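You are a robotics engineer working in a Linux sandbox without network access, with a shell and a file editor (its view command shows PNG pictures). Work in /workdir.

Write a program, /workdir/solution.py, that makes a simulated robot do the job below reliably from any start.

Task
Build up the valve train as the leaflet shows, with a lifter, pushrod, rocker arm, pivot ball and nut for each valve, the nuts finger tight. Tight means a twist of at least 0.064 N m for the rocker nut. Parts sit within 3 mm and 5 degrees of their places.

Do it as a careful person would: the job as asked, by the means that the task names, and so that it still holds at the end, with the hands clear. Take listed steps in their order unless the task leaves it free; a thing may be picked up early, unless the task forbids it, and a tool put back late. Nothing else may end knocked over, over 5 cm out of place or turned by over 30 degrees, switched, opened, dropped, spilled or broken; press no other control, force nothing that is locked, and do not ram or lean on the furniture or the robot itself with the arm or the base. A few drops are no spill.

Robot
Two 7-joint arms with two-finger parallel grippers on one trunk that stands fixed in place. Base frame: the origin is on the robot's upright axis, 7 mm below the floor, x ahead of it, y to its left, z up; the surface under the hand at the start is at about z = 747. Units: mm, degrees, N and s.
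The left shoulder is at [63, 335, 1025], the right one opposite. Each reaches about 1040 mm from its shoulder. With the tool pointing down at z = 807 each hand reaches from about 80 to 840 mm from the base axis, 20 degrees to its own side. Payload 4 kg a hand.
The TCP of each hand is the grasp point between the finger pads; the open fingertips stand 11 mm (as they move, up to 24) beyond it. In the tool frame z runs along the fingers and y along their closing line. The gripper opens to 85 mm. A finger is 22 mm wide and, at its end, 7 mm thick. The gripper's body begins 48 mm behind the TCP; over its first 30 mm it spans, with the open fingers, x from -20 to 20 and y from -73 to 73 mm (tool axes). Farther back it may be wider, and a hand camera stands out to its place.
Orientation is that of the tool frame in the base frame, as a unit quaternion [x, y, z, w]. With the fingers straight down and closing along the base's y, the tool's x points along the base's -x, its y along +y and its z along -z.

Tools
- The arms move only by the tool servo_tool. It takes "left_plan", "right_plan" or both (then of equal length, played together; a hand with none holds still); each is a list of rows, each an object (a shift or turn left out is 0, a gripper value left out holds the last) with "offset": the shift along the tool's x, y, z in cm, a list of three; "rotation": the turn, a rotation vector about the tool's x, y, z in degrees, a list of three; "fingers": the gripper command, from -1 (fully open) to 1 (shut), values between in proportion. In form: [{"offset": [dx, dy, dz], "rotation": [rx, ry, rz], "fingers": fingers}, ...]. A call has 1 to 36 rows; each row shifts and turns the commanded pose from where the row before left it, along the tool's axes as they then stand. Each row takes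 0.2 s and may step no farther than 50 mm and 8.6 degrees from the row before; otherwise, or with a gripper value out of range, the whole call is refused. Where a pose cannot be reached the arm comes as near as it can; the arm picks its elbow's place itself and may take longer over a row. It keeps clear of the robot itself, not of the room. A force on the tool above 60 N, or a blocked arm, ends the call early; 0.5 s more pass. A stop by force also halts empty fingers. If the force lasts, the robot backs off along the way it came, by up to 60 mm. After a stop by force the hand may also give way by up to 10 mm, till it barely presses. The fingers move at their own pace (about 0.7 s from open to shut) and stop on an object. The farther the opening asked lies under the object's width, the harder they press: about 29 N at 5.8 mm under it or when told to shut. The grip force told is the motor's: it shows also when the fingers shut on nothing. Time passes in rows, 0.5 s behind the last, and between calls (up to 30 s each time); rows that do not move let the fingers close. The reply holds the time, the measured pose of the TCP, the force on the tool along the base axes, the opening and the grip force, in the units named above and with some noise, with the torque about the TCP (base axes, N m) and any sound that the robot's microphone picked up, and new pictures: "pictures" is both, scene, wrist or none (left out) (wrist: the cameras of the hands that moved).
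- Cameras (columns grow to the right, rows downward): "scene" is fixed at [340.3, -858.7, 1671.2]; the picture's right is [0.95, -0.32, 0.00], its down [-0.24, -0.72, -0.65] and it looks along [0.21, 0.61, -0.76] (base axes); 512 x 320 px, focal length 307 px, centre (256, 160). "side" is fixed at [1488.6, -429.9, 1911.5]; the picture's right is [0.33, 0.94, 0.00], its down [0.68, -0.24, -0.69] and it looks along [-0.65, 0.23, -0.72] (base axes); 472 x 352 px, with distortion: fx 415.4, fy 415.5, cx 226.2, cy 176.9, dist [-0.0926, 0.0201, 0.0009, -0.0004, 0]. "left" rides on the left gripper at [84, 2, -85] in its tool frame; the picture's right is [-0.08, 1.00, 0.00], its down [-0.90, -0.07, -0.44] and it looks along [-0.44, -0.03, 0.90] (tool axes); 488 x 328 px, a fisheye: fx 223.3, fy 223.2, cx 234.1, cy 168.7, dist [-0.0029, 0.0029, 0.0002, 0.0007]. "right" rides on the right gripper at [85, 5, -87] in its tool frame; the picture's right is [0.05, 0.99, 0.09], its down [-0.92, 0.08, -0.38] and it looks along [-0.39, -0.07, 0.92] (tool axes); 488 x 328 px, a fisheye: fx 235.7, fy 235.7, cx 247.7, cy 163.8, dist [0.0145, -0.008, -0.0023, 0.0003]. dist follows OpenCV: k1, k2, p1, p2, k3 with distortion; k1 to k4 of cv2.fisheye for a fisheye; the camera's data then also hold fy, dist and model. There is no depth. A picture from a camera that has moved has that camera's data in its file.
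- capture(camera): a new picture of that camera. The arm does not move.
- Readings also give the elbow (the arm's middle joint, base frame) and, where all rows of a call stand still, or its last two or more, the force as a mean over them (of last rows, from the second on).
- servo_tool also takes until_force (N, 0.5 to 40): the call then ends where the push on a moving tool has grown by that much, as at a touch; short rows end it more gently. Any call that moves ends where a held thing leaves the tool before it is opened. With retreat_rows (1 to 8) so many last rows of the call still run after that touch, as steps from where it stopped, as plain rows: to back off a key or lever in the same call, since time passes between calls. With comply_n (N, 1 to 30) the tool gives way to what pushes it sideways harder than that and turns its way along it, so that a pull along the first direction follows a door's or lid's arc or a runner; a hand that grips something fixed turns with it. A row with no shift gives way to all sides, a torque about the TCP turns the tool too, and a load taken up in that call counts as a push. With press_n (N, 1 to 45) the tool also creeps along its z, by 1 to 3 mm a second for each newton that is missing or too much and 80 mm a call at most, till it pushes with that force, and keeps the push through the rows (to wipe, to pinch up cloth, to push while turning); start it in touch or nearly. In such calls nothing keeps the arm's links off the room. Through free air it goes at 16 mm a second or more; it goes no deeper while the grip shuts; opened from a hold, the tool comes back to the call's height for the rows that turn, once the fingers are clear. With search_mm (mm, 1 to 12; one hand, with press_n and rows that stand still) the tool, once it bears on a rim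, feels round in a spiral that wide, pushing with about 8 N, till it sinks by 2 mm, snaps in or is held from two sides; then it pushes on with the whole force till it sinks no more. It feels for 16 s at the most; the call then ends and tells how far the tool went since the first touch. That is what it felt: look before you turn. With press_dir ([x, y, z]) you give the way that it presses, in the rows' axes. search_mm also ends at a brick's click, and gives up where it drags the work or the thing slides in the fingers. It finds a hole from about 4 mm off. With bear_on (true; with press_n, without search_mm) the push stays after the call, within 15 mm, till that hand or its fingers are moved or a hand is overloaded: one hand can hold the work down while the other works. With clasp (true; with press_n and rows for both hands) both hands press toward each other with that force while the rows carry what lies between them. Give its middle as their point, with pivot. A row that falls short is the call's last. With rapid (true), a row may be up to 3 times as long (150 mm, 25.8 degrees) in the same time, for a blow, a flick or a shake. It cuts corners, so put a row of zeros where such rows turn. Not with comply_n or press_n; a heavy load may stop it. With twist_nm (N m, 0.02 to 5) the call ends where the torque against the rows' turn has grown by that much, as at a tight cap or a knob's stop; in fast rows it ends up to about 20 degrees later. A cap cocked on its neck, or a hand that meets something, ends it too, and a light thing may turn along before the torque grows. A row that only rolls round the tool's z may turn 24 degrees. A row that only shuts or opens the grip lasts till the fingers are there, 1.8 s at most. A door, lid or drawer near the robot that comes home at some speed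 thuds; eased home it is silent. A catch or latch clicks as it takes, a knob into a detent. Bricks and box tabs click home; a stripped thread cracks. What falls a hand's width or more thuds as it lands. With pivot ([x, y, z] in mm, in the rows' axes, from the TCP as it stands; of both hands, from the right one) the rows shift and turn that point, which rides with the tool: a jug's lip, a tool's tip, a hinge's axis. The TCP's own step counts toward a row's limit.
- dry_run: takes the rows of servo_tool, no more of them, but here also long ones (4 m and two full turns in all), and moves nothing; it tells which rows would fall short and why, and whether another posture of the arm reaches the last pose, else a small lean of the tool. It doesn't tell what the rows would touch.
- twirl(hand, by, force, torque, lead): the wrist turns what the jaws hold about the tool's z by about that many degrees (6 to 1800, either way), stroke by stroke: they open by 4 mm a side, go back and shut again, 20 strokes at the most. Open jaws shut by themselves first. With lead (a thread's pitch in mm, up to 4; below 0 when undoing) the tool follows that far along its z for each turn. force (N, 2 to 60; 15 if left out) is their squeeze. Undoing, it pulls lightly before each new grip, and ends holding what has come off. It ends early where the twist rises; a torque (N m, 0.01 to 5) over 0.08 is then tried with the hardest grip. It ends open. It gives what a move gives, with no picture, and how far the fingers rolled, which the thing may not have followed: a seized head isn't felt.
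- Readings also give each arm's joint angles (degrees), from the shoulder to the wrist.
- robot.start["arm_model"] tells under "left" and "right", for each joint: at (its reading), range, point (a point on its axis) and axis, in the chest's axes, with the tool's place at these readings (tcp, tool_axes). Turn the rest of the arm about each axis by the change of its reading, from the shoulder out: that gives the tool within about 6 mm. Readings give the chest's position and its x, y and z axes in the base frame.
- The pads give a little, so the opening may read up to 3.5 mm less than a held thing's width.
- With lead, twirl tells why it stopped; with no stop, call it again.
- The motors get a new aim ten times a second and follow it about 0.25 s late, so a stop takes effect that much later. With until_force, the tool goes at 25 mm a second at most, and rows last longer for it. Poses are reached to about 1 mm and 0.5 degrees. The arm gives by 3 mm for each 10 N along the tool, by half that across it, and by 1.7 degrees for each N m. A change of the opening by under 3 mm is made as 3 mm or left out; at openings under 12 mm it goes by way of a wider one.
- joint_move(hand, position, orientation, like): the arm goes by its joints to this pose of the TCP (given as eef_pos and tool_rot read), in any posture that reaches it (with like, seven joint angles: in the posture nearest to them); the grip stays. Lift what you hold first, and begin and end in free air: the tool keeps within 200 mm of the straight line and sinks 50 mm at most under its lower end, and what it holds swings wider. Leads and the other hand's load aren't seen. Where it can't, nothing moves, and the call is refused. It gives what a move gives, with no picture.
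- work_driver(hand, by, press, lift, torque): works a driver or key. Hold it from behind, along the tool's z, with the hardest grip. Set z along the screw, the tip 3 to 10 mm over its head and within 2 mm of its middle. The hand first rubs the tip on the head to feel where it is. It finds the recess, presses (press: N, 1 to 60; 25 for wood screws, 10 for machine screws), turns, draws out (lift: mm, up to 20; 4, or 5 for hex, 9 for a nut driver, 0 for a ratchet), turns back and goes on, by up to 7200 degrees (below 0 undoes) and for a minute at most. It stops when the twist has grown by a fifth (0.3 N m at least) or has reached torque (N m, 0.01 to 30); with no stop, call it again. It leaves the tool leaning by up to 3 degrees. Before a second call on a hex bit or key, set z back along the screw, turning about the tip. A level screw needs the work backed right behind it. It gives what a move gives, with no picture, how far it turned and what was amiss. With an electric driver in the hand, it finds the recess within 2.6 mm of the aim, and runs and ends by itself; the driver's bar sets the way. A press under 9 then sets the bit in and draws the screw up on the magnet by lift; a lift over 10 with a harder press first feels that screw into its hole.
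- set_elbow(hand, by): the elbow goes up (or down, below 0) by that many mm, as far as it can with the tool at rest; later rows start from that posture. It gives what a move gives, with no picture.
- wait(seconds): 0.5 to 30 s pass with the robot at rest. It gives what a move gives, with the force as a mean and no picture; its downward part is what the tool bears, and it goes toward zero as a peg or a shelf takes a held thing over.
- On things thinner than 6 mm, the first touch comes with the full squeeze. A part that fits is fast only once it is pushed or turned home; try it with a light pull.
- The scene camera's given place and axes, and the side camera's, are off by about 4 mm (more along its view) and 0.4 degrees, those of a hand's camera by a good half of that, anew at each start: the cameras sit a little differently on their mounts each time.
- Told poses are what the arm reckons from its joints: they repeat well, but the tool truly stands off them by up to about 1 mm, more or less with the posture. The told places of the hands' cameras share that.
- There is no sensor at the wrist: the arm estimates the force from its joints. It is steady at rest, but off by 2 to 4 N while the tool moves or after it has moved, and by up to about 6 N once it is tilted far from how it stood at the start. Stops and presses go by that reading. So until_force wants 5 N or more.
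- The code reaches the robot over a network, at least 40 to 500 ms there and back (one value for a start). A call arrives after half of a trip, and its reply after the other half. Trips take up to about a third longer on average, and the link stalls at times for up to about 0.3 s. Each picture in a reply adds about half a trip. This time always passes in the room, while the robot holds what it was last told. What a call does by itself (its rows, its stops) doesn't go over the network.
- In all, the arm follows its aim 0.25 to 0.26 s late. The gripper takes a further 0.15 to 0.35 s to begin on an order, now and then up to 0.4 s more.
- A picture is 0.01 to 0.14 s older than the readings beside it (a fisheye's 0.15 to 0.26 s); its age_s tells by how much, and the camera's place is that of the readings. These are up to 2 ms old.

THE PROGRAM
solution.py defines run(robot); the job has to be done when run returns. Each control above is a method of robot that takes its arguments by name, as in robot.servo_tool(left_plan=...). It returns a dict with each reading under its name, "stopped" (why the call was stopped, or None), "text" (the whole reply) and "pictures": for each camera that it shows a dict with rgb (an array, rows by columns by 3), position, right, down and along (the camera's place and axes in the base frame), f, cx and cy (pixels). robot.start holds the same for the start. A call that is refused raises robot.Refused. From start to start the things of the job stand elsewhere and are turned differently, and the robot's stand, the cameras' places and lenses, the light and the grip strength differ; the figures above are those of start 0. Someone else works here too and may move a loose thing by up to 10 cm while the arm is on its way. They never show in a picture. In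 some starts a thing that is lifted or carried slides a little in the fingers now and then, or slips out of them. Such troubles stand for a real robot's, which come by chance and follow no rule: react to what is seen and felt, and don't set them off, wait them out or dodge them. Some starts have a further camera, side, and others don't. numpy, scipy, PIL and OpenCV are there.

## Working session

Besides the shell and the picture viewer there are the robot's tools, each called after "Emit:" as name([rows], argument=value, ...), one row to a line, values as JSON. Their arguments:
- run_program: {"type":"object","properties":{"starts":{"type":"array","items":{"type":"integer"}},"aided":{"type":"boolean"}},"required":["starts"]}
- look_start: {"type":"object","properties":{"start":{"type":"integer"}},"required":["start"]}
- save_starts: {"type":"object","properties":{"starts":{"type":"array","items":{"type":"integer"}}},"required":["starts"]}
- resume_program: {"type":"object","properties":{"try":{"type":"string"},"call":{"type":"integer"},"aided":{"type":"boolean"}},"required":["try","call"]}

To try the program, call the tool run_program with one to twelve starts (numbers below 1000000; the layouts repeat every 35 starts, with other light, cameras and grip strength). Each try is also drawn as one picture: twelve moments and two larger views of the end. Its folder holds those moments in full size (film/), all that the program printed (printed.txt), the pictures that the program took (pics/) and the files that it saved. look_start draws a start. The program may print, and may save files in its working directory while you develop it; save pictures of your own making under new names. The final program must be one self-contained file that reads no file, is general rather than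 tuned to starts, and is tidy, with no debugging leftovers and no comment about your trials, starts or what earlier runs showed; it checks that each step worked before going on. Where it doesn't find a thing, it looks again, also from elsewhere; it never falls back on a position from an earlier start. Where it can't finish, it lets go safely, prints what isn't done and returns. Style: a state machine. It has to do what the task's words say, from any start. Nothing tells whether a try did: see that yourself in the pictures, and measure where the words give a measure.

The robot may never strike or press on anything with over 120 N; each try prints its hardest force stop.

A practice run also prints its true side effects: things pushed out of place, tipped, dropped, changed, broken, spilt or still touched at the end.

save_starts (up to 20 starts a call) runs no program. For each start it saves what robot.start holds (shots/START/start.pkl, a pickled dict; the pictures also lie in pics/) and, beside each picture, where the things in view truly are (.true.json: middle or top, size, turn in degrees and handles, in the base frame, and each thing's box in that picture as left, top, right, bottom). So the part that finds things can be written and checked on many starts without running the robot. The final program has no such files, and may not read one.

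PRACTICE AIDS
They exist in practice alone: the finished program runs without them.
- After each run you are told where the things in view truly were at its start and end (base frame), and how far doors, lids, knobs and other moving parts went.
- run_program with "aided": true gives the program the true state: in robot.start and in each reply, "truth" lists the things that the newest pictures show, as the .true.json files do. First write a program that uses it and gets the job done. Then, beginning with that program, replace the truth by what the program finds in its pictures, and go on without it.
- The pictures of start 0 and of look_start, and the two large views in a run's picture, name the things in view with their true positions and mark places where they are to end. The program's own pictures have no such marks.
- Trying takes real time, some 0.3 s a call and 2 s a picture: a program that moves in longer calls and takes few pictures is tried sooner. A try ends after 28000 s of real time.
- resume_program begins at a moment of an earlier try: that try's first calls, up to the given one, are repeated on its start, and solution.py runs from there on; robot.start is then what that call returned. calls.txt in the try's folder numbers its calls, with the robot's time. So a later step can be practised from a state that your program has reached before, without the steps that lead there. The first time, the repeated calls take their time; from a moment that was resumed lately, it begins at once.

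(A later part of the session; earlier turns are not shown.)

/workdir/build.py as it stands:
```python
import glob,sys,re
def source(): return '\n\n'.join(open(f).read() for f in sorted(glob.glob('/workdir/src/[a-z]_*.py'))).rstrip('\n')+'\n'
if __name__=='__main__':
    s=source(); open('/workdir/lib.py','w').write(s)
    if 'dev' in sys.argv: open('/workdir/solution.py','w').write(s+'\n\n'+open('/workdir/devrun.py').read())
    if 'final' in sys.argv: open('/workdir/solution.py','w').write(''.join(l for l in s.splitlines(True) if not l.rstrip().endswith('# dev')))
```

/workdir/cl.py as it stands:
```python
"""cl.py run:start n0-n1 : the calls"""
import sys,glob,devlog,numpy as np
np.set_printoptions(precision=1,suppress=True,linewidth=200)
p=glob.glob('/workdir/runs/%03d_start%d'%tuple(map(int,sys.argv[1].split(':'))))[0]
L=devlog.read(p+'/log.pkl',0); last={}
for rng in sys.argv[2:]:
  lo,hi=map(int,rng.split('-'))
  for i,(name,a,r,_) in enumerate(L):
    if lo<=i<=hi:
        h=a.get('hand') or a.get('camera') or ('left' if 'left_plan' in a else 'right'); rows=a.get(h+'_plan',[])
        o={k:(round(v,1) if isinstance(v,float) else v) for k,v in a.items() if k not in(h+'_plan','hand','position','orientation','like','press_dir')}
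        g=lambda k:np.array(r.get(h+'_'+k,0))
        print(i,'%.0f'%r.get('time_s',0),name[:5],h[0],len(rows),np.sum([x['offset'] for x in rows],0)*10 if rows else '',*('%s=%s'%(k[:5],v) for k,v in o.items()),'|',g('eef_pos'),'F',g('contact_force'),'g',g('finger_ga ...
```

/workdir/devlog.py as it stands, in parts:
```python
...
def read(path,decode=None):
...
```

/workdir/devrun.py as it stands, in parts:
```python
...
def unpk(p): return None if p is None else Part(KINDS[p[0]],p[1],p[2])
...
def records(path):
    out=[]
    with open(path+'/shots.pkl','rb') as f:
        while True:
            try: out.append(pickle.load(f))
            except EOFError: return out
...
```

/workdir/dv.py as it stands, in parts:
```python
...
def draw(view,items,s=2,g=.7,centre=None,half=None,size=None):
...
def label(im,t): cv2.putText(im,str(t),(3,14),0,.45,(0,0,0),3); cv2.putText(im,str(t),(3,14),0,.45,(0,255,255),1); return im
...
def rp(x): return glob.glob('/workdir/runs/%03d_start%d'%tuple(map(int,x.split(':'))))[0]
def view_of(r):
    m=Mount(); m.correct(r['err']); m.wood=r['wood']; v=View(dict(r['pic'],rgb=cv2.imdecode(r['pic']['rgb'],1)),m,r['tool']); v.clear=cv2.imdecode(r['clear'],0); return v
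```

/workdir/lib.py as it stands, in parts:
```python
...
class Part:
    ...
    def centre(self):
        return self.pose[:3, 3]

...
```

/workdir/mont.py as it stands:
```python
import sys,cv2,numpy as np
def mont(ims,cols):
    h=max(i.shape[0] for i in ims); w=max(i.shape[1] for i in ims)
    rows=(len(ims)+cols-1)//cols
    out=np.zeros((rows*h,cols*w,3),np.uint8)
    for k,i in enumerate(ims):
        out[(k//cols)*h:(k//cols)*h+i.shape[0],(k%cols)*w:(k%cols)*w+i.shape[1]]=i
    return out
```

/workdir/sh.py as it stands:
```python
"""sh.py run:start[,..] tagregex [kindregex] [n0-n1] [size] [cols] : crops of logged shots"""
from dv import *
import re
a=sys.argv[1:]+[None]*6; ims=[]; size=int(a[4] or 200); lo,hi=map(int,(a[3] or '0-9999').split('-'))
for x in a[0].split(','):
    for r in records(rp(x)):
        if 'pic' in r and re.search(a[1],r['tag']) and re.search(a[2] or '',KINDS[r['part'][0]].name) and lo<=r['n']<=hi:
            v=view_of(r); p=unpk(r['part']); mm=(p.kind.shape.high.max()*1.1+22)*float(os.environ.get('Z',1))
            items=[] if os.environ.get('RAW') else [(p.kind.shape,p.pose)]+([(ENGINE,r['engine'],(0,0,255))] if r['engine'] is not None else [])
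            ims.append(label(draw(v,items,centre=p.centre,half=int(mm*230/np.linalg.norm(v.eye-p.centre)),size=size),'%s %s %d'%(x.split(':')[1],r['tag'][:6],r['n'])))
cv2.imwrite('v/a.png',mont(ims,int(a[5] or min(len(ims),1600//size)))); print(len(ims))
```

Emit:
run_program(starts=[14,15,18,19,20,22,23,24], aided=true)

```text
start 14: the program ran to its end; ended at 1240 s after 479 calls; force stops 0; side effects: none; picture: runs/018_start14/film.png
truly, at the start (base frame, mm): hydraulic lifter middle [489.0, 112.0, 766.0], turned -3.0 degrees; pushrod middle [709.0, 246.0, 826.0], turned -105.0 degrees; pressed rocker arm middle [487.0, -260.0, 749.0], turned -60.0 degrees; pivot ball middle [664.0, -248.0, 754.0], turned -48.0 degrees; hydraulic lifter middle [463.0, -128.0, 766.0], turned 145.0 degrees; pushrod middle [695.0, 194.0, 826.0], turned -105.0 degrees; pressed rocker arm middle [489.0, -439.0, 750.0], turned 125.0 degrees; pivot ball middle [813.0, -52.0, 745.0], turned -144.0 degrees; hydraulic lifter middle [435.0, 84.0, 766.0], turned 140.0 degrees; pushrod middle [682.0, 142.0, 826.0], turned -105.0 degrees; pressed rocker arm middle [536.0, -565.0, 749.0], turned -125.0 degrees; pivot ball middle [592.0, -325.0, 756.0], turned 26.0 degrees; hydraulic lifter middle [609.0, 21.0, 775.0], turned 111.0 degrees; pushrod middle [668.0, 90.0, 826.0], turned -105.0 degrees; pressed rocker arm middle [872.0, -323.0, 749.0], turned 179.0 degrees; pivot ball middle [686.0, -604.0, 745.0], turned -17.0 degrees
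truly, at the end (base frame, mm): hydraulic lifter middle [589.0, -156.0, 796.0], turned -99.0 degrees; pushrod middle [654.0, 163.0, 754.0], turned -2.0 degrees; pressed rocker arm middle [487.0, -260.0, 749.0], turned -60.0 degrees; pivot ball middle [664.0, -248.0, 754.0], turned -48.0 degrees; hydraulic lifter middle [582.0, -94.0, 796.0], turned 176.0 degrees; pushrod middle [595.0, -35.0, 889.0], turned -43.0 degrees; pressed rocker arm middle [489.0, -439.0, 750.0], turned 125.0 degrees; pivot ball middle [813.0, -52.0, 745.0], turned -144.0 degrees; hydraulic lifter middle [576.0, -38.0, 796.0], turned -9.0 degrees; pushrod middle [601.0, -91.0, 888.0], turned -121.0 degrees; pressed rocker arm middle [536.0, -565.0, 749.0], turned -125.0 degrees; pivot ball middle [592.0, -325.0, 756.0], turned 26.0 degrees; hydraulic lifter middle [595.0, -212.0, 796.0], turned -171.0 degrees; pushrod middle [608.0, -154.0, 889.0], turned -65.0 degrees; pressed rocker arm middle [872.0, -323.0, 749.0], turned 179.0 degrees; pivot ball middle [686.0, -604.0, 745.0], turned -17.0 degrees

start 15: the program ran to its end; ended at 2173 s after 712 calls; force stops 0; side effects: none; picture: runs/018_start15/film.png
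truly, at the start (base frame, mm): hydraulic lifter middle [576.0, 263.0, 761.0], turned -90.0 degrees; pushrod middle [535.0, 362.0, 813.0], turned -104.0 degrees; pressed rocker arm middle [623.0, 144.0, 746.0], turned -82.0 degrees; hydraulic lifter middle [595.0, 196.0, 761.0], turned -80.0 degrees; pushrod middle [523.0, 316.0, 813.0], turned -104.0 degrees; pressed rocker arm middle [306.0, -58.0, 746.0], turned -148.0 degrees; pivot ball middle [331.0, -154.0, 742.0], turned 42.0 degrees; hydraulic lifter middle [551.0, 490.0, 761.0], turned -166.0 degrees; pushrod middle [512.0, 270.0, 813.0], turned -104.0 degrees; pressed rocker arm middle [600.0, -425.0, 746.0], turned -167.0 degrees; pivot ball middle [372.0, -61.0, 742.0], turned -55.0 degrees; hydraulic lifter middle [329.0, 154.0, 761.0], turned -94.0 degrees; pushrod middle [500.0, 224.0, 813.0], turned -104.0 degrees; pressed rocker arm middle [309.0, -256.0, 746.0], turned 23.0 degrees; pivot ball middle [481.0, -191.0, 752.0], turned -146.0 degrees; rocker nut middle [382.0, 34.0, 745.0], turned -109.0 degrees
truly, at the end (base frame, mm): hydraulic lifter middle [452.0, 2.0, 787.0], turned 167.0 degrees; pushrod middle [474.0, 106.0, 868.0], turned 83.0 degrees; pressed rocker arm middle [518.0, 54.0, 934.0], turned -93.0 degrees; pivot ball middle [512.0, 55.0, 933.0], turned -125.0 degrees; hydraulic lifter middle [455.0, 58.0, 787.0], turned 43.0 degrees; pushrod middle [467.0, -47.0, 868.0], turned 113.0 degrees; pressed rocker arm middle [520.0, 104.0, 934.0], turned -93.0 degrees; pivot ball middle [509.0, 0.0, 933.0], turned 162.0 degrees; hydraulic lifter middle [450.0, -47.0, 787.0], turned -95.0 degrees; pushrod middle [469.0, 2.0, 868.0], turned 116.0 degrees; pressed rocker arm middle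 [513.0, -50.0, 934.0], turned -93.0 degrees; pivot ball middle [515.0, 104.0, 933.0], turned -55.0 degrees; hydraulic lifter middle [457.0, 107.0, 787.0], turned 93.0 degrees; pushrod middle [472.0, 57.0, 868.0], turned 84.0 degrees; pressed rocker arm middle [516.0, 0.0, 934.0], turned -90.0 degrees; pivot ball middle [507.0, -50.0, 933.0], turned -154.0 degrees

start 18: the program ran to its end; ended at 1444 s after 616 calls; force stops 0; side effects: none; picture: runs/018_start18/film.png
truly, at the start (base frame, mm): hydraulic lifter middle [476.0, 177.0, 773.0], turned 152.0 degrees; pushrod middle [550.0, 375.0, 831.0], turned -103.0 degrees; pressed rocker arm middle [418.0, -345.0, 766.0], turned 45.0 degrees; pivot ball middle [486.0, 127.0, 760.0], turned 150.0 degrees; hydraulic lifter middle [316.0, 315.0, 773.0], turned 92.0 degrees; pushrod middle [538.0, 324.0, 831.0], turned -103.0 degrees; pressed rocker arm middle [475.0, -248.0, 766.0], turned -127.0 degrees; pivot ball middle [401.0, 47.0, 756.0], turned 88.0 degrees; hydraulic lifter middle [520.0, 396.0, 783.0], turned 88.0 degrees; pushrod middle [525.0, 272.0, 831.0], turned -103.0 degrees; pressed rocker arm middle [543.0, -177.0, 766.0], turned 33.0 degrees; pivot ball middle [600.0, -274.0, 762.0], turned 15.0 degrees; hydraulic lifter middle [546.0, 173.0, 773.0], turned 82.0 degrees; pushrod middle [513.0, 221.0, 831.0], turned -103.0 degrees; pressed rocker arm middle [629.0, -326.0, 766.0], turned -82.0 degrees; pivot ball middle [660.0, -460.0, 752.0], turned 24.0 degrees
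truly, at the end (base frame, mm): hydraulic lifter middle [453.0, 17.0, 802.0], turned 131.0 degrees; pushrod middle [477.0, -42.0, 893.0], turned 93.0 degrees; pressed rocker arm middle [522.0, 22.0, 965.0], turned -85.0 degrees; pivot ball middle [516.0, 22.0, 965.0], turned -138.0 degrees; hydraulic lifter middle [459.0, -44.0, 802.0], turned -135.0 degrees; pushrod middle [482.0, -98.0, 893.0], turned 80.0 degrees; pressed rocker arm middle [526.0, -38.0, 965.0], turned -85.0 degrees; pivot ball middle [401.0, 47.0, 756.0], turned 88.0 degrees; hydraulic lifter middle [463.0, -99.0, 802.0], turned 175.0 degrees; pushrod middle [472.0, 19.0, 893.0], turned 104.0 degrees; pressed rocker arm middle [517.0, 78.0, 965.0], turned -85.0 degrees; hydraulic lifter middle [449.0, 72.0, 802.0], turned -122.0 degrees; pushrod middle [467.0, 73.0, 893.0], turned 99.0 degrees; pressed rocker arm middle [534.0, -94.0, 965.0], turned -85.0 degrees; rocker nut middle [469.0, -489.0, 755.0], turned 75.0 degrees; rocker nut middle [468.0, -145.0, 763.0], turned -79.0 degrees

start 19: the program ran to its end; ended at 1670 s after 713 calls; force stops 0; side effects: vt ball0 on the floor; picture: runs/018_start19/film.png
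truly, at the start (base frame, mm): hydraulic lifter middle [397.0, 119.0, 771.0], turned 53.0 degrees; pushrod middle [572.0, 470.0, 822.0], turned -84.0 degrees; pressed rocker arm middle [541.0, -355.0, 756.0], turned 68.0 degrees; pivot ball middle [324.0, 69.0, 753.0], turned 73.0 degrees; hydraulic lifter middle [384.0, 308.0, 771.0], turned 134.0 degrees; pushrod middle [577.0, 424.0, 822.0], turned -84.0 degrees; pressed rocker arm middle [322.0, -290.0, 756.0], turned -120.0 degrees; pivot ball middle [372.0, 72.0, 753.0], turned -90.0 degrees; hydraulic lifter middle [699.0, 95.0, 771.0], turned -19.0 degrees; pushrod middle [582.0, 378.0, 822.0], turned -84.0 degrees; pressed rocker arm middle [493.0, -144.0, 766.0], turned 38.0 degrees; pivot ball middle [515.0, -63.0, 753.0], turned -175.0 degrees; hydraulic lifter middle [405.0, 414.0, 771.0], turned 56.0 degrees; pushrod middle [587.0, 331.0, 822.0], turned -84.0 degrees; pressed rocker arm middle [637.0, -240.0, 756.0], turned 121.0 degrees; pivot ball middle [559.0, -37.0, 760.0], turned -153.0 degrees
truly, at the end (base frame, mm): hydraulic lifter middle [482.0, 79.0, 797.0], turned -46.0 degrees; pushrod middle [504.0, 131.0, 877.0], turned 98.0 degrees; pressed rocker arm middle [543.0, 73.0, 941.0], turned -95.0 degrees; hydraulic lifter middle [487.0, 132.0, 797.0], turned -43.0 degrees; pushrod middle [509.0, 179.0, 877.0], turned -63.0 degrees; pressed rocker arm middle [539.0, 24.0, 941.0], turned -96.0 degrees; hydraulic lifter middle [491.0, 181.0, 797.0], turned -68.0 degrees; pushrod middle [499.0, 77.0, 877.0], turned 84.0 degrees; pressed rocker arm middle [553.0, 175.0, 941.0], turned -95.0 degrees; pivot ball middle [538.0, 74.0, 940.0], turned -73.0 degrees; hydraulic lifter middle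 [478.0, 30.0, 797.0], turned -176.0 degrees; pushrod middle [494.0, 29.0, 877.0], turned 79.0 degrees; pressed rocker arm middle [549.0, 127.0, 941.0], turned -95.0 degrees; pivot ball middle [543.0, 127.0, 940.0], turned -61.0 degrees; rocker nut middle [406.0, -331.0, 755.0], turned -64.0 degrees; rocker nut middle [469.0, -45.0, 755.0], turned -94.0 degrees

start 20: the program ran to its end; ended at 2236 s after 702 calls; force stops 0; side effects: none; picture: runs/018_start20/film.png
truly, at the start (base frame, mm): hydraulic lifter middle [378.0, 421.0, 773.0], turned -119.0 degrees; pushrod middle [476.0, 307.0, 826.0], turned -72.0 degrees; pressed rocker arm middle [314.0, -224.0, 758.0], turned -31.0 degrees; pivot ball middle [412.0, -258.0, 764.0], turned -153.0 degrees; hydraulic lifter middle [363.0, -27.0, 773.0], turned 47.0 degrees; pushrod middle [492.0, 260.0, 826.0], turned -72.0 degrees; pressed rocker arm middle [309.0, -495.0, 758.0], turned 139.0 degrees; pivot ball middle [293.0, -301.0, 754.0], turned -154.0 degrees; hydraulic lifter middle [484.0, 409.0, 773.0], turned -131.0 degrees; pushrod middle [507.0, 214.0, 826.0], turned -72.0 degrees; pressed rocker arm middle [658.0, -204.0, 758.0], turned 61.0 degrees; pivot ball middle [514.0, -200.0, 762.0], turned -45.0 degrees; hydraulic lifter middle [315.0, -151.0, 773.0], turned 65.0 degrees; pushrod middle [522.0, 168.0, 826.0], turned -72.0 degrees; pressed rocker arm middle [451.0, -504.0, 758.0], turned -66.0 degrees; pivot ball middle [528.0, -397.0, 764.0], turned -169.0 degrees
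truly, at the end (base frame, mm): hydraulic lifter middle [437.0, -138.0, 800.0], turned 142.0 degrees; pushrod middle [454.0, -140.0, 883.0], turned 76.0 degrees; pressed rocker arm middle [510.0, -36.0, 950.0], turned -95.0 degrees; pivot ball middle [504.0, -37.0, 949.0], turned -157.0 degrees; hydraulic lifter middle [450.0, 19.0, 800.0], turned -1.0 degrees; pushrod middle [458.0, -89.0, 883.0], turned 101.0 degrees; pressed rocker arm middle [504.0, -93.0, 950.0], turned -95.0 degrees; pivot ball middle [499.0, -93.0, 949.0], turned 161.0 degrees; hydraulic lifter middle [441.0, -87.0, 800.0], turned -4.0 degrees; pushrod middle [463.0, -33.0, 883.0], turned -88.0 degrees; pressed rocker arm middle [513.0, 14.0, 950.0], turned -95.0 degrees; hydraulic lifter middle [446.0, -32.0, 800.0], turned 52.0 degrees; pushrod middle [468.0, 17.0, 883.0], turned -81.0 degrees; pressed rocker arm middle [499.0, -143.0, 950.0], turned -95.0 degrees; pivot ball middle [494.0, -143.0, 949.0], turned 102.0 degrees; rocker nut middle [504.0, -37.0, 967.0], turned 85.0 degrees

start 22: the program ran to its end; ended at 2113 s after 673 calls; force stops 0; side effects: none; picture: runs/018_start22/film.png
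truly, at the start (base frame, mm): hydraulic lifter middle [567.0, 39.0, 770.0], turned 121.0 degrees; pushrod middle [471.0, 180.0, 823.0], turned -93.0 degrees; pressed rocker arm middle [761.0, -533.0, 754.0], turned 153.0 degrees; pivot ball middle [435.0, -530.0, 751.0], turned 178.0 degrees; hydraulic lifter middle [612.0, 180.0, 770.0], turned 175.0 degrees; pushrod middle [468.0, 132.0, 823.0], turned -93.0 degrees; pressed rocker arm middle [812.0, -411.0, 754.0], turned -79.0 degrees; pivot ball middle [351.0, -205.0, 751.0], turned 128.0 degrees; hydraulic lifter middle [494.0, 250.0, 770.0], turned 12.0 degrees; pushrod middle [466.0, 84.0, 823.0], turned -93.0 degrees; pressed rocker arm middle [421.0, -196.0, 754.0], turned 10.0 degrees; pivot ball middle [516.0, -307.0, 759.0], turned 1.0 degrees; hydraulic lifter middle [640.0, 22.0, 770.0], turned 22.0 degrees; pushrod middle [464.0, 36.0, 823.0], turned -93.0 degrees; pressed rocker arm middle [578.0, -352.0, 764.0], turned -50.0 degrees; pivot ball middle [384.0, -376.0, 751.0], turned 167.0 degrees
truly, at the end (base frame, mm): hydraulic lifter middle [500.0, -101.0, 797.0], turned -132.0 degrees; pushrod middle [517.0, -99.0, 879.0], turned 78.0 degrees; pressed rocker arm middle [570.0, -253.0, 944.0], turned -87.0 degrees; pivot ball middle [566.0, -253.0, 944.0], turned 161.0 degrees; hydraulic lifter middle [502.0, -150.0, 797.0], turned 60.0 degrees; pushrod middle [525.0, -255.0, 879.0], turned -115.0 degrees; pressed rocker arm middle [569.0, -203.0, 944.0], turned -87.0 degrees; pivot ball middle [557.0, -98.0, 944.0], turned 86.0 degrees; hydraulic lifter middle [506.0, -206.0, 797.0], turned -106.0 degrees; pushrod middle [523.0, -205.0, 879.0], turned -90.0 degrees; pressed rocker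 arm middle [563.0, -96.0, 944.0], turned -87.0 degrees; pivot ball middle [560.0, -147.0, 944.0], turned 94.0 degrees; hydraulic lifter middle [508.0, -256.0, 797.0], turned 88.0 degrees; pushrod middle [520.0, -149.0, 879.0], turned -91.0 degrees; pressed rocker arm middle [566.0, -147.0, 944.0], turned -87.0 degrees; pivot ball middle [562.0, -203.0, 944.0], turned -152.0 degrees

start 23: the program ran to its end; ended at 2503 s after 833 calls; force stops 0; side effects: none; picture: runs/018_start23/film.png
truly, at the start (base frame, mm): hydraulic lifter middle [687.0, 170.0, 755.0], turned 100.0 degrees; pushrod middle [645.0, 115.0, 808.0], turned -80.0 degrees; pressed rocker arm middle [738.0, -334.0, 740.0], turned 7.0 degrees; pivot ball middle [402.0, -453.0, 736.0], turned -83.0 degrees; hydraulic lifter middle [540.0, 106.0, 765.0], turned -92.0 degrees; pushrod middle [653.0, 68.0, 808.0], turned -80.0 degrees; pressed rocker arm middle [718.0, -430.0, 740.0], turned 100.0 degrees; pivot ball middle [445.0, -363.0, 736.0], turned 21.0 degrees; hydraulic lifter middle [499.0, -12.0, 755.0], turned 82.0 degrees; pushrod middle [661.0, 21.0, 808.0], turned -80.0 degrees; pressed rocker arm middle [519.0, -365.0, 746.0], turned -51.0 degrees; pivot ball middle [574.0, -661.0, 736.0], turned 158.0 degrees; hydraulic lifter middle [435.0, 68.0, 755.0], turned 176.0 degrees; pushrod middle [670.0, -26.0, 808.0], turned -80.0 degrees; pressed rocker arm middle [753.0, -547.0, 740.0], turned 6.0 degrees; pivot ball middle [650.0, -680.0, 736.0], turned -6.0 degrees
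truly, at the end (base frame, mm): hydraulic lifter middle [537.0, -189.0, 782.0], turned -123.0 degrees; pushrod middle [558.0, -141.0, 864.0], turned -111.0 degrees; pressed rocker arm middle [600.0, -193.0, 930.0], turned -94.0 degrees; pivot ball middle [594.0, -193.0, 929.0], turned -10.0 degrees; hydraulic lifter middle [541.0, -139.0, 782.0], turned 165.0 degrees; pushrod middle [554.0, -191.0, 864.0], turned -114.0 degrees; pressed rocker arm middle [604.0, -143.0, 930.0], turned -94.0 degrees; pivot ball middle [598.0, -143.0, 929.0], turned -102.0 degrees; hydraulic lifter middle [529.0, -294.0, 782.0], turned 150.0 degrees; pushrod middle [547.0, -296.0, 864.0], turned -122.0 degrees; pressed rocker arm middle [597.0, -248.0, 930.0], turned -94.0 degrees; pivot ball middle [590.0, -249.0, 929.0], turned 73.0 degrees; hydraulic lifter middle [533.0, -245.0, 782.0], turned 31.0 degrees; pushrod middle [550.0, -246.0, 864.0], turned -123.0 degrees; pressed rocker arm middle [591.0, -299.0, 930.0], turned -94.0 degrees; pivot ball middle [586.0, -299.0, 929.0], turned -114.0 degrees

start 24: the program ran to its end; ended at 1240 s after 533 calls; force stops 0; side effects: none; picture: runs/018_start24/film.png
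truly, at the start (base frame, mm): hydraulic lifter middle [342.0, 0.0, 764.0], turned -172.0 degrees; pushrod middle [605.0, 152.0, 817.0], turned -87.0 degrees; pressed rocker arm middle [685.0, -374.0, 748.0], turned 61.0 degrees; pivot ball middle [294.0, -288.0, 745.0], turned -12.0 degrees; hydraulic lifter middle [413.0, 183.0, 764.0], turned 179.0 degrees; pushrod middle [608.0, 104.0, 817.0], turned -87.0 degrees; pressed rocker arm middle [550.0, -326.0, 756.0], turned -71.0 degrees; pivot ball middle [375.0, -309.0, 745.0], turned 110.0 degrees; hydraulic lifter middle [581.0, 22.0, 773.0], turned 46.0 degrees; pushrod middle [611.0, 55.0, 817.0], turned -87.0 degrees; pressed rocker arm middle [322.0, -382.0, 748.0], turned 113.0 degrees; pivot ball middle [364.0, -228.0, 745.0], turned -161.0 degrees; hydraulic lifter middle [331.0, 67.0, 764.0], turned -108.0 degrees; pushrod middle [614.0, 7.0, 817.0], turned -87.0 degrees; pressed rocker arm middle [336.0, -597.0, 748.0], turned 7.0 degrees; pivot ball middle [697.0, -597.0, 745.0], turned -134.0 degrees
truly, at the end (base frame, mm): hydraulic lifter middle [456.0, -269.0, 791.0], turned 51.0 degrees; pushrod middle [471.0, -218.0, 874.0], turned 110.0 degrees; pressed rocker arm middle [685.0, -374.0, 748.0], turned 61.0 degrees; pivot ball middle [294.0, -288.0, 745.0], turned -12.0 degrees; hydraulic lifter middle [451.0, -163.0, 791.0], turned -55.0 degrees; pushrod middle [403.0, 32.0, 743.0], turned 150.0 degrees; pressed rocker arm middle [550.0, -326.0, 756.0], turned -71.0 degrees; pivot ball middle [375.0, -309.0, 745.0], turned 110.0 degrees; hydraulic lifter middle [448.0, -112.0, 791.0], turned 38.0 degrees; pushrod middle [468.0, -162.0, 874.0], turned 148.0 degrees; pressed rocker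 arm middle [322.0, -382.0, 748.0], turned 113.0 degrees; pivot ball middle [364.0, -228.0, 745.0], turned -161.0 degrees; hydraulic lifter middle [454.0, -219.0, 791.0], turned 144.0 degrees; pushrod middle [465.0, -112.0, 874.0], turned 96.0 degrees; pressed rocker arm middle [336.0, -597.0, 748.0], turned 7.0 degrees; pivot ball middle [697.0, -597.0, 745.0], turned -134.0 degrees
```

```bash
cd /workdir; cat > tr.sh <<'E'
#!/bin/bash
# tr.sh run : trouble lines of each start
for d in $(ls -dv /workdir/runs/$(printf %03d $1)_start*); do echo "== ${d##*start} $(grep -E '^ *[0-9]' $d/out.txt | tail -1 | cut -c1-14) tight: $(grep 'nut top' $d/out.txt | awk '{printf "%s ",$NF}') setdowns: $(grep -c ' SET_DOWN' $d/out.txt)"; awk '/^ *[0-9]/{n=$1} /^[A-Z_]+:|Error|^  File/{print "  ",n,substr($0,1,'${2:-130}')} /Not done/{s=s substr($0,10)} END{if(s)print "   ND",s}' $d/out.txt; done
E
chmod +x tr.sh; ./tr.sh 18; cat > lg.sh <<'E'
#!/bin/bash
# lg.sh run:start n0 n1 : the log between two calls
r=${1%:*}; s=${1#*:}; awk -v a=$2 -v b=$3 '/^ *[0-9]/{n=$1} n>=a&&n<=b' /workdir/runs/$(printf %03d $r)_start$s/out.txt | grep -vE "CHOOSE$|over seat|engine offset|over nut|INSPECT$|PICK$|FIT$|VERIFY$" | sed -E 's/^ *([0-9]+) +[0-9]+ +[0-9]+ +/\1 /; s/array//g; s/ +/ /g' | cut -c1-${4:-150}
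E
chmod +x lg.sh
```

```text
== 14  476 1231  95  tight:  setdowns: 0
   174 PICK: the left hand fell short: stopped in row 5 (left hand): the held thing left the tool; the commanded pose is now the measured
   193 FIT: the left hand fell short: stopped (left hand): the held thing left the tool; the commanded pose is now the measured one
   364 INSPECT: no free way for the right hand
   372 INSPECT: no free way for the right hand
   ND  1 x pushrod 4 x rocker arm 4 x pivot ball 4 x nut
== 15  708 2165 114  tight: -0.9 -1.2 -1.1 -0.6  setdowns: 0
   486 PICK: the fingers stand 0 mm apart on a part 18 mm wide
== 18  613 1436  82  tight:  setdowns: 0
   496 PICK: the fingers stand 0 mm apart on a part 21 mm wide
   512 PICK: the fingers stand 0 mm apart on a part 21 mm wide
   531 PICK: the fingers stand 0 mm apart on a part 21 mm wide
   545 PICK: the pivot ball is no longer where it was
   557 PICK: the pivot ball is no longer where it was
   574 PICK: the fingers stand 0 mm apart on a part 21 mm wide
   588 PICK: the pivot ball is no longer where it was
   600 PICK: the pivot ball is no longer where it was
   612 PICK: the pivot ball is no longer where it was
   ND  1 x pivot ball 4 x nut
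== 19  710 1663 106  tight:  setdowns: 0
   425 FIT: the right hand fell short: stopped (right hand): the held thing left the tool; the commanded pose is now the measured one
   481 PICK: the pivot ball is no longer where it was
   494 PICK: the pivot ball is no longer where it was
   612 PICK: the fingers stand 0 mm apart on a part 18 mm wide
   636 PICK: the fingers stand 0 mm apart on a part 18 mm wide
   655 PICK: the fingers stand 0 mm apart on a part 18 mm wide
   671 PICK: the pivot ball is no longer where it was
   689 PICK: the fingers stand 0 mm apart on a part 18 mm wide
   709 PICK: the pivot ball is no longer where it was
   ND  1 x pivot ball 4 x nut
== 20  698 2228  75  tight: -0.7 -0.8 -0.6 -0.7  setdowns: 0
   566 PICK: the fingers met something above the nut
== 22  670 2107 108  tight: -0.4 -0.5 -0.4 -0.4  setdowns: 0
== 23  829 2493 104  tight: -0.2 -0.4 -0.5  setdowns: 0
   617 VERIFY: the nut is not in its place
   ND  1 x nut
== 24  529 1228 110  tight:  setdowns: 3
   200 PICK: the left hand fell short: stopped in row 5 (left hand): the held thing left the tool; the commanded pose is now the measured
   215 PICK: the pushrod is no longer where it was
   256 FIT: no free way for the left hand
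   258 FIT: no free way for the left hand
   260 SET_DOWN: no free way for the left hand
   262 SET_DOWN: no free way for the left hand
   283 INSPECT: the left hand fell short: None
   ND  1 x pushrod 4 x rocker arm 4 x pivot ball 4 x nut
```

```bash
cd /workdir && ./lg.sh 18:14 160 215; W=30 python cl.py 18:14 172-177 189-195; ./lg.sh 18:24 188 290; W=30 python cl.py 18:24 198-203
```

```text
164 inspect pushrod [708.3 245.7 825. ] [(([ 0.3, 0.5, -0. ]), 0.84)]
164 plan l c4 p-20 r1 w8 o15 v3
169 hover [ 1.1 -0.1 -0. ] 1.00
171 touch 127.9 0.0
174 gap 8.4 of 8.5 [-1.4 0.3 -0.6]
PICK: the left hand fell short: stopped in row 5 (left hand): the held thing left the tool; the commanded pose is now the measured one
175 RECOVER
183 inspect pushrod [710.2 246.9 749.4] [(([-1.4, -1.9, 75.6]), 1.34)]
183 plan l c4 p-15 r-1 w8 o15 v3
188 hover [ 0.6 -1.2 -0. ] 1.19
190 touch 128.5 0.0
192 gap 8.4 of 8.5 [-3.3 0.4 -0.5]
FIT: the left hand fell short: stopped (left hand): the held thing left the tool; the commanded pose is now the measured one
195 RECOVER
203 inspect pushrod [658.4 231. 749.4] []
203 wide [(([678.8, 132.5, 828.5]), 1.11), (([694.5, 194. , 825. ]), 1.08), (([671.8, 107.6, 825. ]), 0.88), (([690.7, 164.2, 825. ]), 0.72), (([688.4
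210 inspect pushrod [694.5 194. 825. ] [(([-0.2, -0.3, -0. ]), 0.91)]
210 plan l c5 p-20 r-1 w8 o15 v3
215 hover [ 0.9 -1.3 -0. ] 0.90
172 472 servo l 2 [ 1.2 -1.   7.3] | [706.5 242.4 904.4] F [-0.8 -0.8 -0.2] g 24.0 
173 473 servo l 2 [-0.1  0.8  0.6] | [706.6 242.8 904.4] F [-1.3  0.2 -0.6] g 24.0 
174 475 servo l 2 [0 0 0] | [706.5 242.9 903.9] F [-1.4  0.3 -0.6] g 8.4 
175 477 servo l 5 [-16.6   0.4 -41.9] | [707.1 244.2 945.7] F [-2.5 -0.5 -0.8] g 0.0 stopped in row 5 (left hand): 
176 478 servo l 2 [0 0 0] | [707.1 244.2 945.8] F [-1.9  0.6  0.9] g 0.0 
177 480 servo l 2 [0 0 0] | [707.1 244.2 945.8] F [-1.8  0.6  0.9] g 18.9 
189 514 servo l 1 [-1.5 -0.3  8.9] | [703.3 253.1 943.2] F [-2.6  1.1  1.8] g 24.0 
190 516 servo l 7 [ 0.4  0.  32.6] until=8 | [707.9 246.3 910.4] F [-2.2 -0.1  0.7] g 24.0 
191 517 servo l 2 [0.7 0.5 6.2] | [708.7 246.1 905.2] F [-2.3 -0.4  0.1] g 24.0 
192 519 servo l 2 [0 0 0] | [708.9 246.4 904.1] F [-3.3  0.4 -0.5] g 8.4 
193 521 servo l 5 [-13.7  -0.6 -43.1] | [710.1 244.4 950.2] F [-2.9 -1.5 -0.6] g 8.4 
194 522 servo l 2 [  0.  -0. -40.] | [703.3 252.8 988.4] F [-2.6 -1.3  0.9] g 8.4 
195 526 joint l 0  | [658.3 225.1 999.7] F [-2.3  0.   1.2] g 0.0 stopped (left hand): the held 
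191 inspect pushrod [605.8 152. 816.6] [(([-0.4, 0.1, 0. ]), 0.91)]
191 plan l c2 p-15 r-0 w8 o16 v2
196 hover [ 0.5 -0.6 0. ] 1.00
198 touch 114.5 0.0
200 gap 7.3 of 7.6 [ 1.1 1. -1.2]
PICK: the left hand fell short: stopped in row 5 (left hand): the held thing left the tool; the commanded pose is now the measured one
201 RECOVER
210 inspect pushrod [606.2 151.2 748.6] [(([-9.6, 0.9, 71.6]), 0.74)]
210 plan l c0 p-5 r-0 w8 o16 v2
215 hover [-0.1 0.1 0. ] 0.01
PICK: the pushrod is no longer where it was
215 RECOVER
224 inspect pushrod [596.6 152.2 820.3] [(([ -2.1, -19.3, -3.7]), 0.44)]
224 wide [(([608.2, 78.4, 816.6]), 0.97), (([597.9, 125. , 816.6]), 0.95), (([602.9, 66.2, 816.6]), 0.63), (([549.8, 65.8, 757.2]), 0.55), (([585.3, 1
228 inspect pushrod [597.9 125. 816.6] [(([ 4.5, -27.3, -0.3]), 0.49), (([ 16.4, -11.3, 0. ]), 0.33)]
228 wide [(([615. , 56.8, 816.2]), 0.74), (([620.6, 69.1, 816.6]), 0.57), (([620.1, 121. , 821. ]), 0.5), (([602.4, 97.8, 816.3]), 0.49), (([593.4, 1.
234 inspect pushrod [608.2 78.4 816.6] []
234 wide [(([620. , 171.1, 816.6]), 0.89), (([619.2, 176.4, 743.3]), 0.49), (([663.8, 3.9, 748.6]), 0.46)]
240 inspect pushrod [620. 171.1 816.6] [(([ 3.3, -1.7, -0.1]), 0.38)]
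240 wide [(([632.4, 72.4, 816.4]), 0.87), (([626.1, 119.8, 816.5]), 0.87), (([655.1, 42.6, 743.6]), 0.39), (([580.4, 56.9, 754.3]), 0.38), (([623.2, 1
246 inspect pushrod [626.1 119.8 816.5] [(([-19.7, 0.7, -0. ]), 0.85)]
246 plan l c6 p-15 r-4 w8 o16 v2
251 hover [-1. 0.8 -0. ] 0.90
253 touch 113.2 0.0
255 gap 7.6 of 7.6 [0.8 1.5 0.3]
FIT: no free way for the left hand
256 RECOVER
FIT: no free way for the left hand
258 RECOVER
260 SET_DOWN
SET_DOWN: no free way for the left hand
260 RECOVER
262 SET_DOWN
SET_DOWN: no free way for the left hand
262 RECOVER
264 SET_DOWN
275 inspect pushrod [401.7 32.1 748.2] []
275 wide [(([479.9, -75.8, 751.4]), 0.61), (([505.3, 73.6, 757.5]), 0.43)]
283 inspect pushrod [632.4 72.4 816.4] [(([-5.5, 10. , 3.4]), 0.52), (([-12.6, 8.7, 0.1]), 0.42)]
283 wide [(([626. , 131.2, 816.4]), 0.81), (([626.9, 82.5, 819.9]), 0.52)]
INSPECT: the left hand fell short: None
285 RECOVER
198 494 servo l 7 [ 0.4  0.1 32.7] until=8 | [603.1 155.1 896.1] F [ 2.8  0.8 -1.1] g 23.5 
199 495 servo l 2 [0.7 0.4 6.7] | [604.2 155.  889.5] F [ 1.   1.  -1.6] g 23.5 
200 497 servo l 2 [0 0 0] | [604.  154.7 889.6] F [ 1.1  1.  -1.2] g 7.3 
201 498 servo l 5 [-11.2  -0.  -38.8] | [604.3 154.2 930.2] F [-1.1 -0.3 -2.9] g 0.0 stopped in row 5 (left hand): 
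202 500 servo l 2 [0 0 0] | [604.4 154.2 930.1] F [-1.1 -0.2 -2.9] g 0.0 
203 501 servo l 2 [0 0 0] | [604.4 154.2 930.1] F [-1.1 -0.3 -3. ] g 18.1 
```

```bash
cd /workdir && ./lg.sh 18:19 412 440; W=30 python cl.py 18:19 421-428; ./lg.sh 18:23 583 630; python t20.py 18:14,18:15,18:18,18:19,18:20,18:22,18:23,18:24 '' 2.6 | grep -v nan
```

```text
414 inspect pivot ball [325.3 69.3 752.4] [(([-1.2, -0.3, 0. ]), 1.08)]
414 plan r c4 p+15 r-0 w18 o15 v1
418 hover [-0.7 0.3 -0. ] 1.12
422 touch -0.4 -0.9
424 gap 16.6 of 18.1 [0.2 0.2 4. ]
FIT: the right hand fell short: stopped (right hand): the held thing left the tool; the commanded pose is now the measured one
427 RECOVER
421 1026 servo r 2 [-0.2  0.3  4. ] | [322.3  68.8 775.7] F [ 0.7 -0.6  0.3] g 33.6 
422 1028 servo r 8 [-2.  -0.4  6.8] until=5.0 | [322.3  69.2 773.5] F [ 0.7 -0.8  0.1] g 33.9 stopped in row 7 (right hand):
423 1029 servo r 2 [-0.3  0.1  0.3] | [321.3  68.8 773.5] F [ 0.7 -0.4 -0.6] g 33.9 
424 1031 servo r 2 [0 0 0] | [321.8  70.2 774.8] F [0.2 0.2 4. ] g 16.6 
425 1032 servo r 1 [ 2.2  1.1 -8. ] | [321.9  66.9 781.1] F [ 1.5  0.1 -0.2] g 16.6 
426 1033 servo r 3 [ -1.1   2.1 -38.2] | [311.8  64.1 818.6] F [ 2.3  0.8 -0.3] g 16.6 
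427 1036 joint r 0  | [434.  182.4 914.6] F [ 2.3  0.5 -1.1] g 0.0 stopped (right hand): the held
428 1038 servo r 2 [0 0 0] | [433.9 182.4 914.6] F [ 2.3  0.5 -1.1] g 0.0 
589 inspect nut [ 498.6 -125.9 740.9] [(([ 0.1, -0.3, 1. ]), 0.83)]
589 plan l c31 p+25 r-0 w18 o16 v1
593 hover [-1.5 0.1 -0. ] 0.70
597 touch 2.9 0.0
599 gap 17.6 of 17.8 [-0.9 0.9 -0.3]
605 in hand [0.6 0. ] 0.0 1.11
607 lowered [ 0.1 0.3 13.2] [1.2 2. 1.6]
608 searched [4.6 0.2 6.5] [1.4 2.8 1.3] it sank and bears again, or is held from
611 seated 0.29 [0. 0.1 0.4] [ 0.1 0. -0.6]
615 seated 0.35 [-0. -1.3 -0.3] [ 0.2 0. 45.6]
617 seated 0.35 [ 0.3 0.9 -0.1] [-0. -0. -0.2]
VERIFY: the nut is not in its place
617 RECOVER
628 inspect nut [ 590.7 -248.9 738.7] []
628 wide [(([ 503.2, -340.2, 746.4]), 0.38)]
18:23 432 piv null [+0.6 -0.2 +1.6] 0.17 est [-2.7 -0.2 +4.1] 1.00 tilt 0 0 6
18:23 488 piv null [+0.7 +0.3 +1.6] 0.32 est [-0.8 +0.3 +2.6] 0.82 tilt 0 0 6
18:18 248 pus null [+3.4 +0.2 -0.2] 0.54 est [+3.4 +0.2 -0.2] 0.00 tilt 4 4 4
18:19 179 pus null [+5.7 +0.3 -1.7] 0.35 est [+5.7 +0.3 -1.7] 0.00 tilt 4 4 4
18:20 180 pus null [-5.0 +0.3 +1.0] 0.56 est [-5.0 +0.3 +1.0] 0.00 tilt 4 4 4
18:22 180 pus null [-4.0 +0.4 -0.1] 0.36 est [-4.0 +0.4 -0.1] 0.00 tilt 4 4 4
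18:19 319 roc null [+0.3 -0.2 +4.2] 0.10 est [+0.9 -0.2 -1.8] 1.20 tilt 1 0 2
18:20 331 roc null [-0.2 +0.2 +4.3] 0.14 est [-0.2 +0.2 +4.3] 0.00 tilt 5 0 0
```

```bash
cd /workdir && python sh.py 18:23 '' nut 585-620 200 8; cp v/a.png v/b.png; python sh.py 18:24 'inspect|hover' '' 190-255 200 8; python -c "
import cv2,numpy as np
a=cv2.imread('v/a.png');b=cv2.imread('v/b.png');b=np.pad(b,((0,0),(0,a.shape[1]-b.shape[1]),(0,0)));cv2.imwrite('v/a.png',np.vstack([b,a]))"
cat > tt.py <<'E'
"""tt.py run:start name n0-n1 : changes of the truth"""
import sys,glob,devlog
p=glob.glob('/workdir/runs/%03d_start%d'%tuple(map(int,sys.argv[1].split(':'))))[0]; lo,hi=map(int,sys.argv[3].split('-')); seen=set()
for i,e in enumerate(devlog.read(p+'/log.pkl',0)):
    now=[(tuple(int(c) for c in t['centre']),int(t.get('tilt',0)),int(t['yaw'])) for t in e[2].get('truth',[]) if sys.argv[2] in t['name']]
    new=[t for t in now if t[:2] not in seen]; seen|={t[:2] for t in now}
    if new and lo<=i<=hi: print(i,*new,end=' | ')
print()
E
python tt.py 18:24 push 190-290; python tt.py 18:14 push 160-215;  python tt.py 18:19 ball 420-440; python tt.py 18:23 nut 0-999
```

```text
7
17
201 ((606, 153, 817), 3, -86) | 205 ((601, 151, 817), 3, -87) | 206 ((600, 150, 817), 3, -86) ((604, 103, 817), 1, -86) ((610, 55, 817), 2, -86) | 207 ((599, 150, 817), 3, -86) | 208 ((582, 171, 819), 8, -121) ((593, 124, 824), 7, -79) ((603, 77, 829), 7, -79) | 209 ((582, 172, 819), 8, -121) ((593, 125, 824), 7, -79) ((603, 78, 830), 8, -79) | 211 ((584, 173, 817), 3, -111) ((597, 121, 817), 2, -75) ((609, 74, 817), 2, -78) | 212 ((584, 176, 817), 3, -111) ((598, 125, 817), 3, -74) ((608, 78, 817), 3, -78) | 225 ((583, 172, 817), 3, -111) | 227 ((616, 171, 817), 3, -125) ((620, 121, 817), 3, -84) ((623, 74, 817), 3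, -86) | 229 ((617, 170, 817), 3, -124) ((620, 120, 817), 3, -84) ((623, 73, 817), 3, -86) | 233 ((641, 169, 820), 13, -126) ((644, 120, 821), 12, -87) ((646, 72, 821), 10, -89) | 235 ((623, 170, 817), 3, -123) ((626, 120, 817), 3, -87) ((632, 70, 817), 2, -87) | 242 ((598, 169, 817), 3, -116) ((607, 121, 817), 3, -80) ((620, 74, 817), 3, -80) | 243 ((606, 121, 817), 3, -80) | 245 ((598, 168, 817), 3, -128) | 255 ((598, 167, 817), 3, -128) ((606, 120, 817), 3, -80) ((618, 72, 817), 2, -80) | 256 ((597, 168, 817), 3, -128) ((603, 120, 857), 4, -81) ((617, 72, 817), 2, -80) | 258 ((603, 120, 887), 4, -81) | 260 ((603, 120, 917), 4, -81) | 262 ((603, 120, 948), 4, -81) | 264 ((603, 120, 977), 4, -81) | 265 ((418, 64, 785), 75, 173) | 266 ((402, 34, 762), 73, 173) | 267 ((401, 32, 753), 81, 163) | 269 ((403, 32, 743), 90, 150) | 277 ((634, 178, 818), 5, -156) ((629, 80, 818), 1, -90) | 278 ((635, 179, 818), 6, -157) ((628, 81, 819), 1, -91) | 279 ((627, 82, 819), 1, -92) | 280 ((626, 179, 817), 3, -164) ((622, 82, 817), 3, -92) | 285 ((627, 178, 817), 2, -165) | 286 ((626, 178, 817), 3, -164) | 
174 ((709, 246, 826), 2, -105) | 175 ((709, 245, 825), 2, -112) | 193 ((711, 244, 872), 3, -112) | 194 ((704, 252, 910), 3, -112) | 195 ((654, 163, 754), 90, -2) | 
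424 ((324, 70, 753), 0, 77) | 425 ((324, 67, 760), 0, 77) | 426 ((314, 64, 797), 0, 77) | 427 ((281, 228, 709), 57, 85) | 428 ((332, -58, 108), 113, 54) | 429 ((232, 343, 17), 90, 52) | 430 ((233, 344, 16), 90, 52) | 
64 ((498, -126, 743), 65, 179) | 625 ((595, -249, 959), 157, 177) | 776 ((590, -249, 955), 180, -112) | 
```

View /workdir/v/a.png

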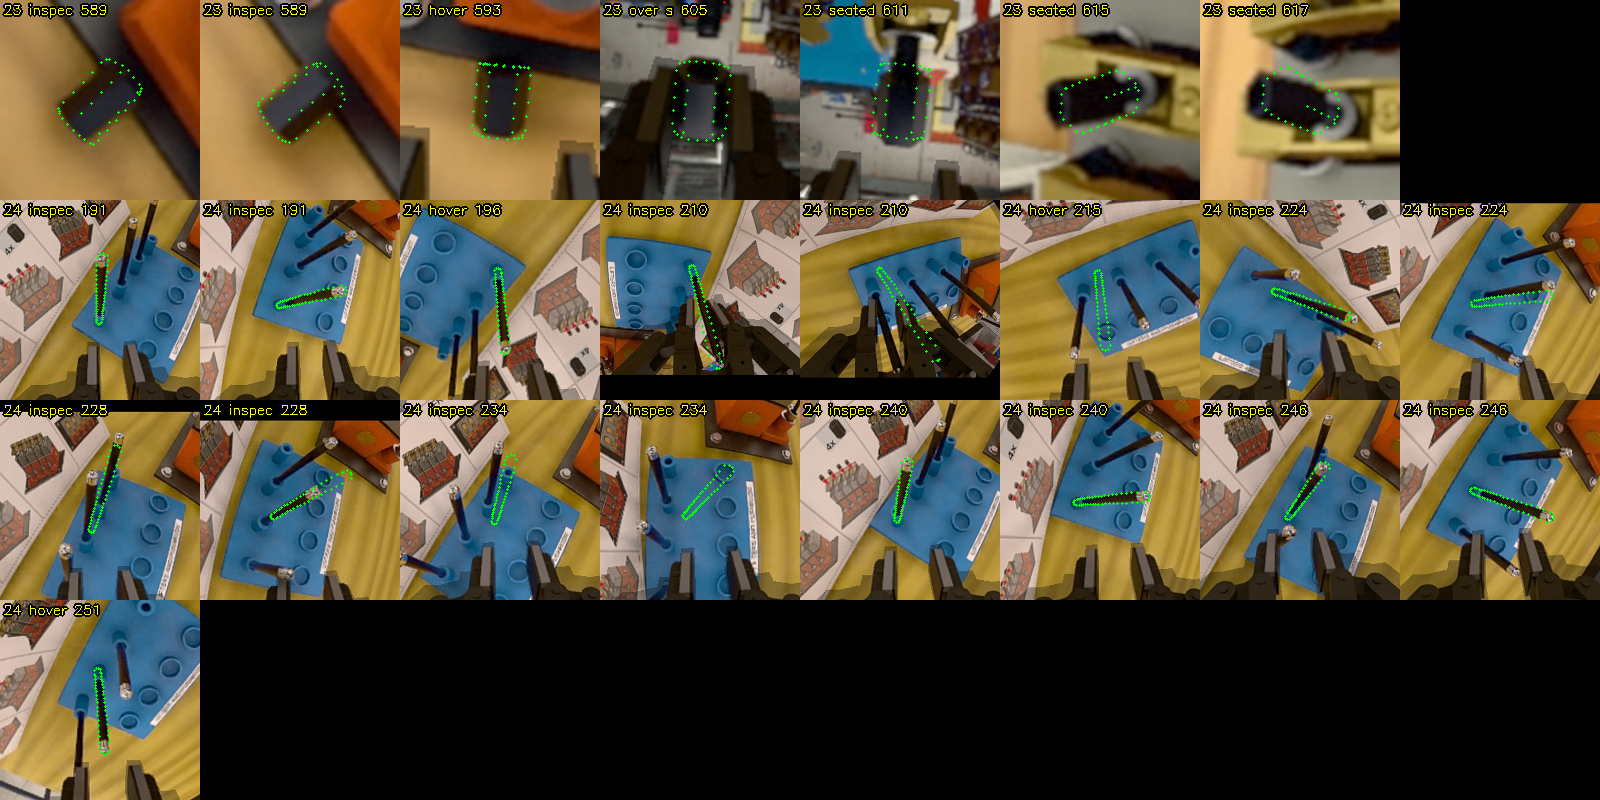

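```bash
cd /workdir && cat > t22.py <<'E'
from dv import *
ims=[]
for x in ('18:15','18:20','18:22','18:23'):
    R=records(rp(x)); L=devlog.read(rp(x)+'/log.pkl',0)
    T={}
    for e in L:
        for t in e[2].get('truth',[]):
            if 'nut' in t['name'] and t['centre'][2]>900: T[round(t['centre'][1]/25)]=t
    for r in R:
        if r['tag']=='over nut':
            v=view_of(r); p=unpk(r['part']); t=[t for t in T.values() if abs(t['centre'][1]-p.centre[1])<10]
            v.clear[:]=1
            ims.append(label(draw(v,[],centre=p.centre,half=24,size=200,g=.45),'%s %s'%(x,t[0].get('tilt',0) if t else '?')))
cv2.imwrite('v/a.png',mont(ims,8))
E
python t22.py
```

```text
(no output)
```

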